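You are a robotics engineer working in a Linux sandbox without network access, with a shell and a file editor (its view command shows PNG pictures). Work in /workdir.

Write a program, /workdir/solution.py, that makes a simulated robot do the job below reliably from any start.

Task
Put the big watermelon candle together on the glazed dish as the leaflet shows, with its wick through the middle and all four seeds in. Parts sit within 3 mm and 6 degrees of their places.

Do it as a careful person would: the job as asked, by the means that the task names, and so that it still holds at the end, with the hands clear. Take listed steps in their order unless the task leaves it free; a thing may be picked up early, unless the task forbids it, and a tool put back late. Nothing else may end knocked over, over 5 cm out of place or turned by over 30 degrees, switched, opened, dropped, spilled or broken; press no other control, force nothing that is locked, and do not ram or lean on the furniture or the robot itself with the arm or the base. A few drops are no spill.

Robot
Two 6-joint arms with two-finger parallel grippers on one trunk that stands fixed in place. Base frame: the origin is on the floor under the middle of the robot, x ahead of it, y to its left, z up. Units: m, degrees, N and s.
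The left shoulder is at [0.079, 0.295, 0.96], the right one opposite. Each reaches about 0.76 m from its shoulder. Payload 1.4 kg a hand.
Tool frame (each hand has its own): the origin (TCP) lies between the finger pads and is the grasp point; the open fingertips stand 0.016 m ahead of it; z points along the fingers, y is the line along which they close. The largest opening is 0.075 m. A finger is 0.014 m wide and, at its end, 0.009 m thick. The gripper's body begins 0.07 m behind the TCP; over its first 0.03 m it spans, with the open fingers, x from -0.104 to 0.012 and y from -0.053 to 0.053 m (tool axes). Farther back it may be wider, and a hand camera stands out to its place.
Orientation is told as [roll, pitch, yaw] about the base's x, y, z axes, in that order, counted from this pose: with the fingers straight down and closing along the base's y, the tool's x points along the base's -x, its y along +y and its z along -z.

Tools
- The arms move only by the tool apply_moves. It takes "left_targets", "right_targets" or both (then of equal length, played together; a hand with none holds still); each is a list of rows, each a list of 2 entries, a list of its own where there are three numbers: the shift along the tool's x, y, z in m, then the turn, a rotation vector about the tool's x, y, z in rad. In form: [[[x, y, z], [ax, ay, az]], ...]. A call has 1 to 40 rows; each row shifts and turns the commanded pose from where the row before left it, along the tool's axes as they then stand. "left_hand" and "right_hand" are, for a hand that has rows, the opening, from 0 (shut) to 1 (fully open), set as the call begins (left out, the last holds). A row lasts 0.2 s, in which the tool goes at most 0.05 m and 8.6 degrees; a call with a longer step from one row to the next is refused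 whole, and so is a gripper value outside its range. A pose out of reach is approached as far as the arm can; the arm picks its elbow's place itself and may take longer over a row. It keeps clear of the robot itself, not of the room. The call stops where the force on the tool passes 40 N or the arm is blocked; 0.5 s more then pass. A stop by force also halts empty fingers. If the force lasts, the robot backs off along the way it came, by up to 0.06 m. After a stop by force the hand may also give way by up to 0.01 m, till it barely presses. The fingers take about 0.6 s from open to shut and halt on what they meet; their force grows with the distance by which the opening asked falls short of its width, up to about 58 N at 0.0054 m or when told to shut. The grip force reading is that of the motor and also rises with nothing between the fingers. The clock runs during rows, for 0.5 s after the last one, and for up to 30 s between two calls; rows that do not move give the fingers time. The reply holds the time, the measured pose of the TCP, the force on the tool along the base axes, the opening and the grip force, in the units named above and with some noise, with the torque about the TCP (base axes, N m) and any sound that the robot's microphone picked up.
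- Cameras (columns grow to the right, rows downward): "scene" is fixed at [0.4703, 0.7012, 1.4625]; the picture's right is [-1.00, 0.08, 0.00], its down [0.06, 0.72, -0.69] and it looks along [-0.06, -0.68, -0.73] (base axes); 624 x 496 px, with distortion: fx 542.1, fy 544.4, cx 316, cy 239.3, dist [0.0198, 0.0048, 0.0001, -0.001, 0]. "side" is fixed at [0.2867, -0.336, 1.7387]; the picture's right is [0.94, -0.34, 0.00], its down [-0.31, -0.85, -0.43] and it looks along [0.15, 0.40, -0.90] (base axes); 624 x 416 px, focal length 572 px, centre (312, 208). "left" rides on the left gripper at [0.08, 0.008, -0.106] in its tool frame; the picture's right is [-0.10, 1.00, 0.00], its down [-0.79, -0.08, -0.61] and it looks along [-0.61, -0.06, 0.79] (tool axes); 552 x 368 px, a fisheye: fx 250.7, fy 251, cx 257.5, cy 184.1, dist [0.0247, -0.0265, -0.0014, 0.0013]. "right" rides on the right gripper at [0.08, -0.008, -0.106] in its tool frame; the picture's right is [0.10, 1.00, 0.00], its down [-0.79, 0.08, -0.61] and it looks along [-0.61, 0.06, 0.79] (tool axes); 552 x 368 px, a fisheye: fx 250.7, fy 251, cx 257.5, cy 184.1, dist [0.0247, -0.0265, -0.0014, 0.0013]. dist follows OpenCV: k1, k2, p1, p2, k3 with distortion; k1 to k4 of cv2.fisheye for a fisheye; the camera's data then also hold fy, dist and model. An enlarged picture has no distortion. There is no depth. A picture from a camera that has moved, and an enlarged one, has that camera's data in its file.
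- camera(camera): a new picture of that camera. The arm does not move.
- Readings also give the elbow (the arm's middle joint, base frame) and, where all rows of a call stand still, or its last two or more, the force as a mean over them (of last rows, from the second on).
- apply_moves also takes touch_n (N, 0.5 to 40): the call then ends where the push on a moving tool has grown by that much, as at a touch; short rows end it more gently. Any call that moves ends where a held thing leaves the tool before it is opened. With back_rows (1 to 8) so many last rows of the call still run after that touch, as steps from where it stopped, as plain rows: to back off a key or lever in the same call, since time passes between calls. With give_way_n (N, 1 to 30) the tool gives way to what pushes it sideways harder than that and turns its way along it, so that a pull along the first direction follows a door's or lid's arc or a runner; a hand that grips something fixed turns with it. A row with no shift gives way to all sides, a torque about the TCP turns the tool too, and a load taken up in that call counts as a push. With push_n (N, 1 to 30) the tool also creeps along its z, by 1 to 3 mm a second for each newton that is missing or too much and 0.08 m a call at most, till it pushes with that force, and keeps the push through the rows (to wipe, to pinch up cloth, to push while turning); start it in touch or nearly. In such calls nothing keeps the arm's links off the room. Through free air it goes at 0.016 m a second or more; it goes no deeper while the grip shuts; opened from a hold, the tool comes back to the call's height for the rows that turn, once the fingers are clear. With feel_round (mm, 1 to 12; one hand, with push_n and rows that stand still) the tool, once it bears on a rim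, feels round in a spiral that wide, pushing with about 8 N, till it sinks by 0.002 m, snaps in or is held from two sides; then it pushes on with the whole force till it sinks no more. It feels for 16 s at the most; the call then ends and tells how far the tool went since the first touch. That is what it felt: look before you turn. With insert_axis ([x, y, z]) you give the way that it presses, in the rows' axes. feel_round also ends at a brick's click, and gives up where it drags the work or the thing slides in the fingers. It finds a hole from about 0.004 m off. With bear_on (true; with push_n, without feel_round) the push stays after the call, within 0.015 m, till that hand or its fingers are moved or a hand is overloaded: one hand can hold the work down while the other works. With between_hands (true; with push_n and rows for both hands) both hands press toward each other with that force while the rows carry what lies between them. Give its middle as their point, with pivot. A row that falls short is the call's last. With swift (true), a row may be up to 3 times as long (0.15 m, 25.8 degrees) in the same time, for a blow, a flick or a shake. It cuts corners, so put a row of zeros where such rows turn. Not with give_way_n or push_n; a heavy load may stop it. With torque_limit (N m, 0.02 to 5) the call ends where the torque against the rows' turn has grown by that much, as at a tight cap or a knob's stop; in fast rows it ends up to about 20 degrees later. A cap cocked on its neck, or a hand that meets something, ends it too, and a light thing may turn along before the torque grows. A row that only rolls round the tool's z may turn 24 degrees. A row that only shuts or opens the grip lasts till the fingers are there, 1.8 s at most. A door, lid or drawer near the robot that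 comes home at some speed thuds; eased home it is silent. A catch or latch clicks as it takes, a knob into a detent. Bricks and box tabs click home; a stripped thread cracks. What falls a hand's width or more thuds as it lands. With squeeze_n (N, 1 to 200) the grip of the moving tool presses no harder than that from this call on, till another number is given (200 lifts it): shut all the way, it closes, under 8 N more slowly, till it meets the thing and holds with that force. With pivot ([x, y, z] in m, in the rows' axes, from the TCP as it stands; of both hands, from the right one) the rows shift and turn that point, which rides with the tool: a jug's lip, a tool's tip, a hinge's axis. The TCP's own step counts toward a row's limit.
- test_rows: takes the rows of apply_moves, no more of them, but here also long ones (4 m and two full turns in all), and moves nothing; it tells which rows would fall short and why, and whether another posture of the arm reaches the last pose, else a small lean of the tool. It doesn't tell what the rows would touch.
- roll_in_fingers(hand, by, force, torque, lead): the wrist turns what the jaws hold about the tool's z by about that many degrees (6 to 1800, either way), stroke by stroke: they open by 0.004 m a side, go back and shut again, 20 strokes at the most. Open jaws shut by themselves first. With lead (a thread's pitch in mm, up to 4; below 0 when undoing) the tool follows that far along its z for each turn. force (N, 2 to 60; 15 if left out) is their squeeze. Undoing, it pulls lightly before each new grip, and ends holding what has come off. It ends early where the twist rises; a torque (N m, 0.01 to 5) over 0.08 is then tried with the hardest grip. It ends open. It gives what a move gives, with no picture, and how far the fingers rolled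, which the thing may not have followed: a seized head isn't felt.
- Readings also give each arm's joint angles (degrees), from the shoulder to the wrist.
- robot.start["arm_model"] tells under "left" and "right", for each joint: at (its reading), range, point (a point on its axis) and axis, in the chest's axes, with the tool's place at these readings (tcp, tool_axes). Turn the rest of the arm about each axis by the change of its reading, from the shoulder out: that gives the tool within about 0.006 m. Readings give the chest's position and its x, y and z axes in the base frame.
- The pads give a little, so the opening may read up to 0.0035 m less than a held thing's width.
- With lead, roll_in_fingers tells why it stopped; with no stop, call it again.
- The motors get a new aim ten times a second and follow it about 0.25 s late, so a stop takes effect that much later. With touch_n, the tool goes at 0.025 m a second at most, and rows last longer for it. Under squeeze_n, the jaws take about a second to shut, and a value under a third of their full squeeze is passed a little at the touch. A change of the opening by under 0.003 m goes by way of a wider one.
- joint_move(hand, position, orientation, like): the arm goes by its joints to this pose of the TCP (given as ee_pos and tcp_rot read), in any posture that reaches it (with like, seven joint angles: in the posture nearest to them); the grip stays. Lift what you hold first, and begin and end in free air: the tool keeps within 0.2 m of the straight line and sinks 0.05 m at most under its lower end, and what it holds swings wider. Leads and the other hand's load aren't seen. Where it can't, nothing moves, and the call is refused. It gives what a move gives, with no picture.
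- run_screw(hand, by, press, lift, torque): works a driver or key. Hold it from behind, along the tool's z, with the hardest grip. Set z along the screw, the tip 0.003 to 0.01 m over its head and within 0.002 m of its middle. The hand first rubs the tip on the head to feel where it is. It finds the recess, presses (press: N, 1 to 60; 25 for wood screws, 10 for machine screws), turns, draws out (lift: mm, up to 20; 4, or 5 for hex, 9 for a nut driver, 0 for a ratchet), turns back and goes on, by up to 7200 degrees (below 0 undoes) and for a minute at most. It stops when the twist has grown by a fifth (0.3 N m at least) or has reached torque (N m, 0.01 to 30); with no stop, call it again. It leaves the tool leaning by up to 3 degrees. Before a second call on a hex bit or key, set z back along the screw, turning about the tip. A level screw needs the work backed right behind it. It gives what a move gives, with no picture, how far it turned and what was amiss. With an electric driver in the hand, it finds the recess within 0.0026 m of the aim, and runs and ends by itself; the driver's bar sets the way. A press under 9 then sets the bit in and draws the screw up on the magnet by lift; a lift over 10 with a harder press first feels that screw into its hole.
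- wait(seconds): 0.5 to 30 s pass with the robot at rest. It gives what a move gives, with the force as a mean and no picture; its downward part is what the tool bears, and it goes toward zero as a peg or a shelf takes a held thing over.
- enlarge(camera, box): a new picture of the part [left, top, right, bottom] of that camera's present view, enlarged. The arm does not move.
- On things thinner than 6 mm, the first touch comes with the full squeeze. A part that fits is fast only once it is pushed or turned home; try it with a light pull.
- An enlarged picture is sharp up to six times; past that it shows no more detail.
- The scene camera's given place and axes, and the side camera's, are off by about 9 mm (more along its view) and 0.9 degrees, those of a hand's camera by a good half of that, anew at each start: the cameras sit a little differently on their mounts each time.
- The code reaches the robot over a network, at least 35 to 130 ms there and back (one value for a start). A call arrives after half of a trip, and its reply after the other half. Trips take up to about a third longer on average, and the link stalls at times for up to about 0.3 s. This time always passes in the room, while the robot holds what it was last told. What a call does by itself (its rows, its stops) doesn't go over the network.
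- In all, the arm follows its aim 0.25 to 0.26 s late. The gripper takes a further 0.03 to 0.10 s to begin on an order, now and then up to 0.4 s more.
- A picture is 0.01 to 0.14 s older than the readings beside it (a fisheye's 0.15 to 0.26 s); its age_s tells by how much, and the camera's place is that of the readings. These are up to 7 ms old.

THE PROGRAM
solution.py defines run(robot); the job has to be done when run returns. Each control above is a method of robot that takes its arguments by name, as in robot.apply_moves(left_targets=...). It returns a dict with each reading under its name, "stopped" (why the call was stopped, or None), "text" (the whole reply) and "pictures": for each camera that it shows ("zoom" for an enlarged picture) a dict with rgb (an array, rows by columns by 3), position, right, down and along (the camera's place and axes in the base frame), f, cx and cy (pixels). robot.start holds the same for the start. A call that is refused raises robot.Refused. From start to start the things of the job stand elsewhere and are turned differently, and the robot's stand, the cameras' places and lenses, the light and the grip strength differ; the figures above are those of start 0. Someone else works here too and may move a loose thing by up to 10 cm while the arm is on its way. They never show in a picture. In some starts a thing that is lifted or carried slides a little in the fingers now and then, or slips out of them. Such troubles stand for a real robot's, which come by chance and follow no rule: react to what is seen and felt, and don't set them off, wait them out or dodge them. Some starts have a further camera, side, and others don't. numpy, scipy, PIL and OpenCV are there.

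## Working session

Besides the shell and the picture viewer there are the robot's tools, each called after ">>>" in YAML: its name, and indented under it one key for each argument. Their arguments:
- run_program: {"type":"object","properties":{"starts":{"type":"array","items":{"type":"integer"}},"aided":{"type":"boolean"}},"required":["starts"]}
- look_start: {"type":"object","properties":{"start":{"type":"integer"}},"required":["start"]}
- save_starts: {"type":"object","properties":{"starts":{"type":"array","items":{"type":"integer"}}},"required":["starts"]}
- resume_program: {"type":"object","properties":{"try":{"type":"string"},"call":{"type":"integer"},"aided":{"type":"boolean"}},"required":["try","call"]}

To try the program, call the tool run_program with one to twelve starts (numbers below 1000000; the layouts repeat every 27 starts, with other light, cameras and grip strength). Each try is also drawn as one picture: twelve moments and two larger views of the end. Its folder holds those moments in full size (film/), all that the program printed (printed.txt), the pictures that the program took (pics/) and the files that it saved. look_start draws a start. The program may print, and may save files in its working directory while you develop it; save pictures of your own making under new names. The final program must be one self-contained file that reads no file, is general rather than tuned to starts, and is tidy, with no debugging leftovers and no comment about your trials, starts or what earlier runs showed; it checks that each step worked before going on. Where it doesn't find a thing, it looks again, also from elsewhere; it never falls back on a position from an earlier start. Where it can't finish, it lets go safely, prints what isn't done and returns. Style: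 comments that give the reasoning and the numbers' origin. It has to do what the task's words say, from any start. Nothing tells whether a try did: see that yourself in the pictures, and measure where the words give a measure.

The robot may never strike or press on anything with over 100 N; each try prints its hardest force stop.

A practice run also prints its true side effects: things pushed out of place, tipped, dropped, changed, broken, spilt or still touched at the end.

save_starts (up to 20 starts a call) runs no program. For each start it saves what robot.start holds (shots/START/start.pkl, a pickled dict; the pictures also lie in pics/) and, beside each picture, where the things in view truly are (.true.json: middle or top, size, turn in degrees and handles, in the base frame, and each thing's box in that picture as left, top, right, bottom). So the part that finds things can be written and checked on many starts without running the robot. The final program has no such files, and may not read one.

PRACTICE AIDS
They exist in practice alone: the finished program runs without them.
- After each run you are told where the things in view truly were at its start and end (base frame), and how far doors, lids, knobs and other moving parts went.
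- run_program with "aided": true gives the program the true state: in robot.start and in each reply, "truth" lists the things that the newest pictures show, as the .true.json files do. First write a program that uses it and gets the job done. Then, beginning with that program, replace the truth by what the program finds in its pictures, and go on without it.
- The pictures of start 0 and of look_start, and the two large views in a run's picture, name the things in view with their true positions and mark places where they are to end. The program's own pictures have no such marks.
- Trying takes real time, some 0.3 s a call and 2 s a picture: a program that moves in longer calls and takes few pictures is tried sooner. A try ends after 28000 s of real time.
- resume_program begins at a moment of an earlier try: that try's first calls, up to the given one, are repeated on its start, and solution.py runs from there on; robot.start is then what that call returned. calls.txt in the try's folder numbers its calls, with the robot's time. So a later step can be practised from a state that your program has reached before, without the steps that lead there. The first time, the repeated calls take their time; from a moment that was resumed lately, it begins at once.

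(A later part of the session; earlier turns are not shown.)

```bash
cd /workdir && ls && ls src dev runs | head -100 && wc -l src/*.py
```

```text
__pycache__
dev
pics
runs
shots
solution.py
src
start0
dev:
an6.py
an6b.py
an6c.py
an6d.py
an6e.py
an7.py
base.py
build.sh
cal1.pkl
cal1.py
cal2.py
cal3.py
cal4.pkl
cal4.py
cal5.py
cal6.py
cam.py
cl.sh
col.py
det.py
ed.py
exp1.py
exp2.py
exp3.py
exp4.py
exp5.py
exp6.py
exp7.py
exp8.py
exp9.py
fing.pkl
fing.py
ft.py
geo1.py
geo2.py
geo3.py
geo4.py
geo5.py
hooks.py
kin.py
lay.py
lib.py
m.py
mont.py
mos.py
plan1.py
plot.py
run_aided.py
run_dev.py
sv
sv.py
t1.py
t2.py
t3.py
t4.py
t5.py
truth.py

runs:
003_start0
004_start0
005_start0
005_start1
005_start2
006_start14
006_start7
007_start17
007_start20
007_start4
008_start19
009_start17
009_start4
010_start17
010_start4
011_start0
011_start11
011_start14
011_start16
011_start22
011_start23
011_start24
011_start3
011_start8
011_start9
012_start1
012_start4
013_start1
014_start1
015_start1
016_start1
017_start1
017_start3
018_start3
019_start1
019_start24
019_start3
019_start4

   165 src/a_geometry.py
   273 src/b_vision.py
   196 src/c_shapes.py
   272 src/d_arm.py
   119 src/e_room.py
   289 src/f_planner.py
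   123 src/g_spot.py
   176 src/h_eyes.py
   171 src/i_hands.py
   254 src/j_job.py
  2038 total
```

```bash
cd /workdir && cat src/a_*.py src/b_*.py src/c_*.py
```

```text
import collections
import itertools
import math

import cv2
import numpy as np
from scipy.spatial.transform import Rotation

MM = 0.001
DEG = math.pi / 180
UP = np.array([0.0, 0.0, 1.0])


class Trouble(Exception):
    """A step did not work; the text tells what was seen or felt."""


# ---------------------------------------------------------------------------------------------
# Poses (4 x 4 matrices)
# ---------------------------------------------------------------------------------------------

def shift(x=0.0, y=0.0, z=0.0):
    pose = np.eye(4)
    pose[:3, 3] = x, y, z
    return pose


def spin(axis, angle):
    """A turn about the axis "x", "y" or "z"."""
    i, j = {"x": (1, 2), "y": (2, 0), "z": (0, 1)}[axis]
    pose = np.eye(4)
    pose[i, i] = pose[j, j] = math.cos(angle)
    pose[j, i], pose[i, j] = math.sin(angle), -math.sin(angle)
    return pose


def offset(step):
    """The pose for six numbers: a shift and a rotation vector."""
    pose = shift(*step[:3])
    pose[:3, :3] = cv2.Rodrigues(np.array(step[3:6], float))[0]
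    return pose


def inverse(pose):
    back = np.eye(4)
    back[:3, :3] = pose[:3, :3].T
    back[:3, 3] = -pose[:3, 3] @ pose[:3, :3]
    return back


def carry(pose, points):
    return np.asarray(points, float) @ pose[:3, :3].T + pose[:3, 3]


def nudged(pose, step):
    """The pose shifted, and turned about its own origin, along the outer axes."""
    moved = offset(step)
    moved[:3, :3] = moved[:3, :3] @ pose[:3, :3]
    moved[:3, 3] += pose[:3, 3]
    return moved


def gap(pose, goal):
    """The step with which nudged() takes the pose to the goal."""
    turn = Rotation.from_matrix(goal[:3, :3] @ pose[:3, :3].T).as_rotvec()
    return np.concatenate([goal[:3, 3] - pose[:3, 3], turn])


def raised(pose, height):
    return shift(z=height) @ pose


def tilt_of(pose):
    return math.acos(min(1.0, max(-1.0, pose[2, 2])))


def bearing(vector):
    return math.atan2(vector[1], vector[0])


def wrapped(angle, period=2 * math.pi):
    return (angle + period / 2) % period - period / 2


def length(vectors):
    return np.linalg.norm(vectors, axis=-1)


def unit(vectors):
    return vectors / (length(vectors)[..., None] + 1e-12)


def circle(radius, height, count=72):
    angle = np.linspace(0, 2 * math.pi, count, endpoint=False)
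    return np.stack([radius * np.cos(angle), radius * np.sin(angle), np.full(count, height)], 1)


def box(xs, ys, zs):
    return np.array(list(itertools.product(xs, ys, zs)), float)


# ---------------------------------------------------------------------------------------------
# The arm's links, as robot.start["arm_model"] and the readings give them
# ---------------------------------------------------------------------------------------------

SIDE = {"left": 1.0, "right": -1.0}
SHOULDER_OUT, UPPER_ARM, FOREARM, WRIST = 0.02, 0.264, 0.25224, 0.074
ELBOW_KINK = 13.76 * DEG                        # the elbow's reading when the arm is straight
TCP_FROM_WRIST = np.array([0.044, 0.0, 0.1663])  # in the tool's axes
FINGERS_DOWN = np.diag([-1.0, 1.0, -1.0, 1.0])
# Joints: azimuth, shoulder, elbow, wrist pitch, wrist roll, spin.
JOINT_LOW = np.array([-100, -88, 14, -88, -88, -118]) * DEG
JOINT_HIGH = np.array([100, 118, 175, 88, 88, 118]) * DEG
MAX_OPENING = 0.075


def arm_root(hand):
    return np.array([0.06, 0.3 * SIDE[hand], 0.96])


def tool_turn(heading, pitch):
    """The fingers close along a level line and point toward the heading by the pitch."""
    return spin("z", heading) @ spin("y", -pitch) @ FINGERS_DOWN


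def tool_at(hand, q):
    """The tool's pose for the joint angles q."""
    forearm, wrist = q[1] + q[2] - ELBOW_KINK, q[1] + q[2] + q[3]
    out = (SHOULDER_OUT + UPPER_ARM * math.sin(q[1]) + FOREARM * math.sin(forearm)
           + WRIST * math.sin(wrist))
    up = UPPER_ARM * math.cos(q[1]) + FOREARM * math.cos(forearm) + WRIST * math.cos(wrist)
    pose = (spin("z", q[0]) @ spin("y", wrist - math.pi) @ spin("x", q[4]) @ spin("z", q[5])
            @ FINGERS_DOWN)
    pose[:3, 3] = (arm_root(hand) + [out * math.cos(q[0]), out * math.sin(q[0]), up]
                   + pose[:3, :3] @ TCP_FROM_WRIST)
    return pose


def joints_for(hand, pose):
    """The joint angles (elbow up) for a pose of the tool, or None beyond the arm's length."""
    centre = pose[:3, 3] - pose[:3, :3] @ TCP_FROM_WRIST - arm_root(hand)
    azimuth = bearing(centre)
    turn = spin("z", -azimuth) @ pose @ FINGERS_DOWN
    wrist = math.atan2(turn[0, 2], turn[2, 2]) + math.pi
    out = math.hypot(centre[0], centre[1]) - SHOULDER_OUT - WRIST * math.sin(wrist)
    up = centre[2] - WRIST * math.cos(wrist)
    cosine = (out ** 2 + up ** 2 - UPPER_ARM ** 2 - FOREARM ** 2) / (2 * UPPER_ARM * FOREARM)
    if abs(cosine) > 1:
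        return None
    bend = math.acos(cosine)
    shoulder = math.atan2(out, up) - math.atan2(FOREARM * math.sin(bend),
                                                UPPER_ARM + FOREARM * cosine)
    elbow = bend + ELBOW_KINK
    return np.array([azimuth, shoulder, elbow, wrist - shoulder - elbow,
                     -math.asin(min(1.0, max(-1.0, turn[1, 2]))),
                     math.atan2(turn[1, 0], turn[1, 1])])


def jacobian(pose_of, values, step=1e-5):
    """How pose_of(values) shifts and turns with each of the values."""
    pose = pose_of(values)
    return np.stack([gap(pose, pose_of(values + step * row)) for row in np.eye(len(values))],
                    1) / step


# ---------------------------------------------------------------------------------------------
# Pictures
# ---------------------------------------------------------------------------------------------

def ramp(value, low, high):
    return np.clip((value - low) / (high - low), 0.0, 1.0)


def tone(colours, name):
    """How much colours look like a material, from 0 to 1.

    The colours are relative to the grey board's, which takes out the camera's cast and the
    light's strength. Hues are judged by ratios, so that shade does not change them. Each ramp
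    lies between the material's value and that of the things it is seen against.
    """
    r, g, b = (colours[..., i] + 0.1 for i in range(3))  # the 0.1 calms the grain in dark pixels
    if name == "red":
        return ramp(r / g, 1.35, 1.9)
    if name == "green":
        return np.minimum(ramp(g / r, 1.04, 1.4), ramp(g / b, 0.92, 1.08))
    if name == "teal":
        return ramp(np.minimum(g, b) / r, 1.08, 1.5)
    if name == "wood":
        return ramp(r / b, 1.05, 1.55)
    if name == "grey":
        return 1 - ramp(r / b, 1.0, 1.55)
    if name == "lit red":
        return ramp(r, 0.5, 2.0)
    if name == "pale":
        return ramp(np.log(g), -0.9, 0.9)
    if name == "steel":  # bright and a little blue
        return ramp(np.log(b) + 1.5 * np.clip(np.log(b / r), -0.05, 0.2), -0.9, 1.1)
    return 1 - ramp(np.maximum(np.maximum(r, g), b), 0.3, 1.2)  # dark


def camera_pose(data):
    """Where a picture's camera is read to be."""
    u, _, vt = np.linalg.svd(np.column_stack([data["right"], data["down"], data["along"]]))
    pose = shift(*data["position"])
    pose[:3, :3] = u @ vt
    return pose


def sample(image, pixels):
    """The image's values at pixel places (a pixel's middle lies at its index + 0.5)."""
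    flat = np.clip(pixels.reshape(-1, 2), -9, 9999).astype(np.float32) - 0.5
    rows = np.resize(flat, (len(flat) // 1024 + 1, 1024, 2))  # remap takes no very long rows
    values = cv2.remap(image, rows, None, cv2.INTER_LINEAR, borderMode=cv2.BORDER_REPLICATE)
    return values.reshape(-1, *image.shape[2:])[:len(flat)].reshape(pixels.shape[:-1]
                                                                     + image.shape[2:])


class Picture:
    """A hand camera's picture, fisheye or enlarged, with the camera's pose."""

    def __init__(self, data, pose, grey):
        self.colours = (data["rgb"] / grey).astype(np.float32)
        self.pose = pose
        self.focal = np.array([data["f"], data.get("fy", data["f"])], float)
        self.centre = np.array([data["cx"], data["cy"]], float)
        self.lens = np.array(data["dist"], float) if data.get("model") == "fisheye" else None
        self.size = np.array(self.colours.shape[1::-1])
        self.hidden = np.ones(self.colours.shape[:2], np.uint8)  # 1 where there is nothing to see
        self.hidden[2:-2, 2:-2] = 0
        if self.lens is not None:
            # The fisheye's picture ends in a black ring, some 63 degrees from its axis.
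            v, u = np.indices(self.hidden.shape)
            self.hidden[np.hypot(u - self.centre[0], v - self.centre[1]) > 1.05 * data["f"]] = 1

    @property
    def eye(self):
        return self.pose[:3, 3]

    def _bent(self, angle):
        return angle * (1 + angle ** 2 * np.polyval(self.lens[::-1], angle ** 2))

    def pixels(self, points):
        local = (np.asarray(points, float) - self.eye) @ self.pose[:3, :3]
        if self.lens is None:
            scale = 1 / np.maximum(local[..., 2], 1e-4)
        else:
            off_axis = length(local[..., :2]) + 1e-12
            angle = np.minimum(np.arctan2(off_axis, local[..., 2]), 1.5)
            scale = self._bent(angle) / off_axis
        return local[..., :2] * scale[..., None] * self.focal + self.centre

    def rays(self, pixels):
        flat = (np.asarray(pixels, float) - self.centre) / self.focal
        depth = np.ones(flat.shape[:-1])
        if self.lens is not None:
            angle = bent = length(flat) + 1e-12
            for _ in range(8):
                angle = angle * bent / self._bent(angle)
            depth = bent / np.tan(angle)
        return unit(np.concatenate([flat, depth[..., None]], -1)) @ self.pose[:3, :3].T

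    def on_level(self, pixels, height):
        rays = self.rays(pixels)
        return self.eye + rays * ((height - self.eye[2]) / np.minimum(rays[..., 2], -0.02))[..., None]

    def scale_at(self, point):
        """Pixels per metre."""
        return self.focal[0] / length(point - self.eye)

    def sees(self, pixels):
        return sample(self.hidden, pixels) == 0

    def silhouette(self, points, margin=0):
        """A mask of the points' convex hull, grown by the margin in pixels."""
        mask = np.zeros_like(self.hidden)
        corners = np.clip(self.pixels(points) - 0.5, -3000, 3000) * 8
        hull = cv2.convexHull(corners.astype(np.int32))
        cv2.fillConvexPoly(mask, hull, 1, cv2.LINE_8, 3)
        if margin >= 1:
            cv2.polylines(mask, [hull], True, 1, int(2 * margin), cv2.LINE_8, 3)
        return mask

    def without(self, solids, margin=1.0 * MM):
        """The same picture with convex solids blanked out, each with a margin around it."""
        rest = Picture.__new__(Picture)
        rest.__dict__.update(self.__dict__, hidden=self.hidden.copy())
        for points in solids:
            if ((points - self.eye) @ self.pose[:3, 2]).min() > 0.01 or self.lens is not None:
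                rest.hidden |= self.silhouette(points, 1 + margin * self.scale_at(points.mean(0)))
        return rest


# ---------------------------------------------------------------------------------------------
# Fitting a model's edges to pictures
# ---------------------------------------------------------------------------------------------

class Edge:
    """Points along a model's edge; the material lies on the side away from 'outward'."""

    def __init__(self, corners, inside, material, spacing, closed=True):
        corners = np.asarray(corners, float)
        if closed:
            corners = np.vstack([corners, corners[:1]])
        sides = np.diff(corners, axis=0)
        ends = np.cumsum(length(sides))
        places = np.arange(spacing / 2, ends[-1], spacing)
        side = np.searchsorted(ends, places)
        self.along = unit(sides)[side]
        self.points = corners[side + 1] - self.along * (ends[side] - places)[:, None]
        self.outward = unit(self.points - inside)
        self.material = material

    def only(self, keep):
        self.points, self.along, self.outward = (a[keep] for a in (self.points, self.along,
                                                                   self.outward))
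        return self

    def moved(self, pose):
        self.points = carry(pose, self.points)
        self.along, self.outward = (way @ pose[:3, :3].T for way in (self.along, self.outward))
        return self

    def around_hollow(self):
        self.outward = -self.outward
        return self


def outline(points, eye, material, spacing):
    """The edge of a convex solid as seen from the eye."""
    middle = points.mean(0)
    ahead = unit(middle - eye)
    across = np.linalg.svd(ahead[None])[2][1:]
    flat = (points - eye) @ across.T / ((points - eye) @ ahead)[:, None]
    hull = cv2.convexHull(flat.astype(np.float32), returnPoints=False)[:, 0]
    return Edge(points[hull], middle, material, spacing)


def find_edges(picture, pose, edge, reach):
    """Searches across a model's edge, within reach pixels, for the step out of its material.

    Gives the model's points in view, their normals in the picture, the pixels found and whether
    a step was there at all.
    """
    pixels = picture.pixels(carry(pose, edge.points))
    along, outward = (picture.pixels(carry(pose, edge.points + 1e-4 * way)) - pixels
                      for way in (edge.along, edge.outward))
    normals = unit(along)[:, ::-1] * [1, -1]
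    normals *= np.sign(np.sum(normals * outward, 1))[:, None]
    stride = max(0.5, reach / 12)
    steps = np.arange(-math.ceil(reach / stride) - 2, math.ceil(reach / stride) + 3) * stride
    # Three parallel lines, averaged, take out most of the grain.
    lines = (pixels[:, None, None] + steps[:, None] * normals[:, None, None]
             + np.array([-1.2, 0, 1.2])[:, None, None] * unit(along)[:, None, None])
    free = picture.sees(lines[:, 1])
    keep = free[:, len(steps) // 2]
    if not keep.any():
        return edge.points[keep], normals[keep], pixels[keep], keep[keep]
    profile = sample(picture.colours, lines[keep]).mean(1)
    free = free[keep]
    # The drop of the material's tone tells which step is meant. The plain change of colour,
    # which blur does not shift to either side, tells where exactly it lies.
    match = tone(profile, edge.material)
    drop = (match[:, :-4] - match[:, 4:]) * (free[:, :-4] & free[:, 4:])
    if edge.material == "pale":  # in shade a pale thing may be the darker side
        drop = np.maximum(drop, -0.5 * drop)
    change = length(profile[:, 3:-1] - profile[:, 1:-3]) + length(profile[:, 4:] - profile[:, :-4])
    middle = steps[2:-2]
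    score = np.sqrt(np.maximum(drop, 0) * change) * (1 - 0.4 * (middle / reach) ** 2)
    rows = np.arange(len(score))
    best = np.clip(score.argmax(1), 2, len(middle) - 3)
    found = drop[rows, best] > 0.03
    best += np.stack([change[rows, best + k] for k in (-1, 0, 1)]).argmax(0) - 1
    before, at, after = (change[rows, best + k] for k in (-1, 0, 1))
    fine = np.clip((after - before) / np.maximum(4 * at - 2 * before - 2 * after, 1e-6), -1, 1)
    places = pixels[keep] + (middle[best] + fine * stride)[:, None] * normals[keep]
    return edge.points[keep], normals[keep], places, found


class Fit:
    """Moves a model from a guessed pose till its edges lie on those in the pictures.

    edges(eye) gives the model's edges as seen from a point of its own frame. The spread (six
    standard deviations or a covariance, as for nudged) says how far the guess may be off, and
    the reach how far to search at first, in metres.
    """

    EDGE_ERROR = 0.35  # pixels: what is left of an edge's place after a good fit
    INDEPENDENT = 40   # neighbouring points err alike: a picture counts as so many at the most

    def __init__(self, pictures, edges, guess, spread, reach):
        spread = np.asarray(spread, float)
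        prior = np.diag(spread ** -2.0) if spread.ndim == 1 else np.linalg.inv(spread)
        self.pose, self.information = guess, np.zeros((6, 6))
        self.support, self.seen = 0.0, 0
        self.covariance = np.linalg.inv(prior)
        first = edges(carry(inverse(guess), pictures[0].eye))
        if not first:
            return
        scale = pictures[0].scale_at(carry(guess, first[0].points.mean(0)))
        least = max(2.5, 0.55 * MM * scale)  # the models are true to about a quarter of this
        reach = max(least, reach * scale)
        rounds = math.ceil(math.log(reach / least) / math.log(1.5)) + 1
        for pixels in list(np.geomspace(reach, least, rounds)) + [least]:
            matches = []
            for picture in pictures:
                eye = carry(inverse(self.pose), picture.eye)
                found = [find_edges(picture, self.pose, edge, pixels) for edge in edges(eye)]
                if found:
                    matches.append((picture, *(np.concatenate(a) for a in zip(*found))))
            self.seen = sum(len(match[1]) for match in matches)
            if self.seen < 6:
                self.support = 0.0
                return
            for softness in (0.6, 0.35, 0.24):
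                self._step(matches, guess, prior, softness * pixels)
        self.covariance = np.linalg.inv(self.information + prior)

    def _step(self, matches, guess, prior, softness):
        """One Gauss-Newton step; points farther off than the softness count less and less."""
        self.information, pull, agreeing = np.zeros((6, 6)), np.zeros(6), 0
        for picture, points, normals, places, found in matches:
            points = carry(self.pose, points)
            pixels = picture.pixels(points)
            misses = np.sum((places - pixels) * normals, 1)
            slopes = np.stack([np.sum((picture.pixels(points + 1e-5 * axis) - pixels) * normals, 1)
                               for axis in np.eye(3)], 1) / 1e-5
            slopes = np.hstack([slopes, np.cross(points - self.pose[:3, 3], slopes)])
            weights = found / (1 + (misses / softness) ** 2)
            weights *= (min(1.0, self.INDEPENDENT / max(1, len(points)))
                        / (self.EDGE_ERROR * softness / 0.6) ** 2)
            self.information += slopes.T @ (slopes * weights[:, None])
            pull += slopes.T @ (misses * weights)
            agreeing += np.sum(found & (np.abs(misses) < 2 * softness))
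        self.support = agreeing / self.seen
        step = np.linalg.solve(self.information + prior, pull + prior @ gap(self.pose, guess))
        self.pose = nudged(self.pose, step)


# ---------------------------------------------------------------------------------------------
# Shapes. Sizes were measured on enlarged pictures; tables are in millimetres.
# ---------------------------------------------------------------------------------------------

TABLE_TOP, BOARD_TOP = 0.730, 0.739
# The following are counted from the middle of the board's top; the board is square to the robot.
BOARD_HALF = np.array([0.155, 0.350])
DISH_ON_BOARD = np.array([-0.050, 0.0, 0.0])
RACK_SOLID = box((-0.066, -0.034), (-0.307, -0.127), (0.0, 0.005))
TABLE_NEAR, TABLE_RIGHT, TABLE_LEFT = -0.183, -0.610, 0.415  # a wall stands at the right end
LEAFLET_FOOT, LEAFLET_HALF, LEAFLET_SLOPE = 0.195, 0.28, 60 * DEG  # the half includes its play
LEAFLET_LIP = 0.010  # its face would meet the table so far in front of where the wood is seen to end

# One finger's outline as the hand's camera sees it (tool axes, y from the pad outward): down its
# back to the tip, across the tip, and up the front edge of the pad.
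FINGER_LINE = np.array([[5.9, 19.9, -40.1], [6.0, 8.2, -12.5], [5.8, 7.6, -9.9], [5.7, 3.0, 15.8],
                        [6.2, 1.9, 16.0], [5.3, 0, 16.1], [-6.2, 0, 15.9], [-29.7, 0, -15.2]]) * MM
# Cuts through a finger from the tip up: z, its front and back x, and its thickness.
FINGER_CUTS = np.array([[16.1, -6.2, 6.1, 3.0], [-11, -26.5, 6.1, 7.8], [-66, -68, 6.5, 32]]) * MM
FINGER_TIP, TIP_HALF_WIDTH = 16 * MM, 6.2 * MM
GRIPPER_BODY = box((-0.104, 0.012), (-0.053, 0.053), (-0.100, -0.070))


def finger_edges(eye):
    """The edges of the fully open fingers."""
    edges = []
    for side in (1, -1):
        line = (FINGER_LINE + [0, MAX_OPENING / 2, 0]) * [1, side, 1]
        inside = np.array([0.006, side * MAX_OPENING / 2, -0.02])
        edges.append(Edge(line[:6], inside - [0, side * 2 * MM, 0], "dark", 0.7 * MM, False))
        edges.append(Edge(line[5:], inside + [0, side * 10 * MM, 0], "dark", 1.5 * MM, False))
    return edges


def gripper_solids(opening):
    """Convex pieces of the gripper that stand in the camera's view."""
    cuts = [box((front, back), (opening / 2, opening / 2 + thick), (z,))
            for z, front, back, thick in FINGER_CUTS]
    return [GRIPPER_BODY] + [np.vstack(cuts[i:i + 2]) * [1, side, 1]
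                             for i in (0, 1) for side in (1, -1)]


def gripper_balls(opening):
    """Balls that cover the gripper, its camera and the wrist: middles and radii."""
    finger = [(x, thick, z, thick) for z, thick, xs in (
        (13.5, 2.5, (-5, 0, 5)), (6, 4, (-10, -3, 3)), (-8, 6, (-20, -9, 2)),
        (-25, 10, (-32, -16, 0)), (-48, 16, (-48, -26, -4))) for x in xs]
    finger = np.array(finger) * MM + [0, opening / 2, 0, 0]
    body = [(x, y, -86, 25) for x in (-88, -60, -32, -4) for y in (-38, 0, 38)]
    body += [(87, 0, -118, 28), (40, 0, -115, 25), (-44, 0, -130, 48), (-44, 0, -185, 55)]
    balls = np.vstack([finger, finger * [1, -1, 1, 1], np.array(body) * MM])
    return balls[:, :3], balls[:, 3]


def lathe(profile):
    return np.vstack([circle(radius * MM, height * MM) for height, radius in profile])


def ring(radius, height, material, spacing=2.5 * MM):
    return Edge(circle(radius * MM, height * MM), [0, 0, height * MM], material, spacing)


class Shape:
    """A part's form in its own frame, whose origin is the middle of its underside.

    The fingertips reach 'depth' under its top: a little less than it will stand out of the
    candle, so that they stay clear when it goes in. 'seat' is the height of its underside in
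    the part that it goes on.
    """

    is_round = True
    lean = 0.0
    fallen = ()  # the attitudes in which it can lie on its side

    def __init__(self, name, material, solid, depth=0.0, seat=0.0):
        self.name, self.material, self.solid = name, material, solid
        self.depth, self.seat = depth * MM, seat * MM
        self.height, self.radius = solid[:, 2].max(), length(solid[:, :2]).max()
        self.middle = np.array([0, 0, self.height / 2])

    def edges(self, eye):
        return [outline(self.solid, eye, self.material, self.radius / 14)]

    def grips(self, closing):
        """Where fingers that close along this way across the axis hold it, and how wide it is."""
        return [(np.zeros(3), 2 * self.radius)]

    def lying_tilt(self, pose):
        """The tilt at which it is laid down after it was found fallen at the pose."""
        return tilt_of(pose)


class Shell(Shape):
    """A bowl too wide for the gripper, so it is held by the rim.

    Where the wall slopes inside, the bowl droops till that side lies nearly flat on the pad. So
    the fingers lean as much from the start.
    """

    def __init__(self, name, material, profile, hollow, lean, depth, seat):
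        super().__init__(name, material, lathe(profile), depth, seat)
        self.hollow = hollow * MM  # the inner radius where the fingertip bears on the wall
        self.lean = lean * DEG

    def grips(self, closing):
        return [(side * closing * (self.radius + self.hollow) / 2, self.radius - self.hollow)
                for side in (1, -1)]


class Pith(Shell):
    fallen = (spin("y", 72.6 * DEG),)  # on its cone

    def edges(self, eye):
        """Its flank is nearly as grey as the board, so the edges of its rim are used as well."""
        if eye[2] < self.height + 0.01:
            return super().edges(eye)
        near_rim = ring(35.8, 48, "pale")
        near_rim.only(np.sum(near_rim.outward * unit(eye - near_rim.points), 1) > 0.2)
        return super().edges(eye) + [near_rim, ring(30.7, 48, "pale").around_hollow()]


def mirrored(half, height):
    """A closed outline from the corners on its +y side."""
    half = np.array([(x, y, height) for x, y in half])
    return np.vstack([half, half[::-1] * [1, -1, 1]]) * MM


class Heart(Shape):
    POCKET = mirrored([(9.7, 1.6), (19.7, 5.4), (23.8, 5.4), (27.0, 2.2)], 53.5)
    POCKET_RADIUS = 18.35 * MM
    fallen = (spin("y", 74.7 * DEG),)  # on its cone

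    def pocket_edges(self):
        return [Edge(self.POCKET, self.POCKET.mean(0), "lit red", 1.5 * MM).around_hollow()
                .moved(spin("z", k * math.pi / 2)) for k in range(4)]


class Wick(Shape):
    STICK, DISC = 1.25 * MM, 9 * MM  # radii

    def edges(self, eye):
        stick = outline(lathe([(8, 1.25), (68, 1.25)]), eye, "pale", 2 * MM)
        return [ring(8.8, 0.6, "pale", 1.2 * MM), stick.only(stick.points[:, 2] > 0.012)]

    def grips(self, closing):
        return [(np.zeros(3), 2 * self.STICK)]

    def lying_tilt(self, pose):
        return math.pi / 2 + math.asin((self.DISC - self.STICK) / self.height)


class Seed(Shape):
    """A drop-shaped prism; x points to its tip, and it has two parallel flats behind its middle."""

    is_round = False
    FLATS = np.array([-2.8 * MM, 0, 0])
    # On a long flank, a flat, a bevel or its end, by the bearings of these faces.
    fallen = tuple(spin("y", 90 * DEG) @ spin("z", -face * DEG) for face in (69.4, 90, 135, 180))

    def edges(self, eye):
        return [outline(self.solid, eye, "dark", 0.5 * MM)]

    def grips(self, closing):
        across = self.solid @ closing
        middle = self.FLATS if abs(closing[1]) > 0.95 else closing * (across.max() + across.min()) / 2
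        return [(middle, np.ptp(across))]


SEED_FLANK = [(7.35, 0.6), (-1.7, 4.0), (-5.0, 4.0), (-7.35, 1.66)]
SEED_FACE = [(6.45, 0.1), (-1.85, 3.1), (-4.65, 3.1), (-6.45, 1.3)]  # inside the chamfer

DISH = Shape("dish", "teal", lathe([(1, 60), (19.5, 78), (21, 75)]))
RIND = Shell("rind", "green", [(0, 28.2), (4, 31.5), (8, 35.4), (13, 38.4), (18, 40.7), (24, 43),
                               (30, 44), (36, 45), (43, 45), (44, 44)], 35.8, 12, 7, 9.5)
PITH = Pith("pith", "pale", [(0, 25.3), (35.7, 36.5), (47, 36.5), (48, 35.7)], 30.4, 0, 8, 7.0)
WICK = Wick("wick", "pale", lathe([(0, 9), (0.6, 9), (68, 1.25)]), 14, 6.0)
HEART = Heart("heart", "red", lathe([(0, 19.2), (34, 28.5), (52.6, 28.5), (53.5, 27.7)]), 9.5, 6.5)
SEED = Seed("seed", "dark", np.vstack([mirrored(SEED_FACE, 0), mirrored(SEED_FLANK, 0.9),
                                       mirrored(SEED_FLANK, 15.1), mirrored(SEED_FACE, 16)]), 8, 47.5)


def leaflet_edges(eye):
    """Where the table's wood ends at the leaflet's foot."""
    return [Edge([[0, -0.15, 0], [0, 0.15, 0]], [-1.0, 0, 0], "wood", 5 * MM, False)]


def board_edges(eye):
    """The landmarks for the calibration: the board's rim and the rack on it."""
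    edges = []
    half = BOARD_HALF - 0.5 * MM  # the top edge is eased
    for axis, side in itertools.product((0, 1), (1, -1)):
        ends = np.zeros((2, 3))
        ends[:, axis] = side * half[axis]
        ends[:, 1 - axis] = np.array([1, -1]) * (half[1 - axis] - 0.02)  # short of the corners
        edges.append(Edge(ends, np.zeros(3), "grey", 7 * MM, False))
    return edges + [outline(RACK_SOLID, eye, "wood", 8 * MM)]
```

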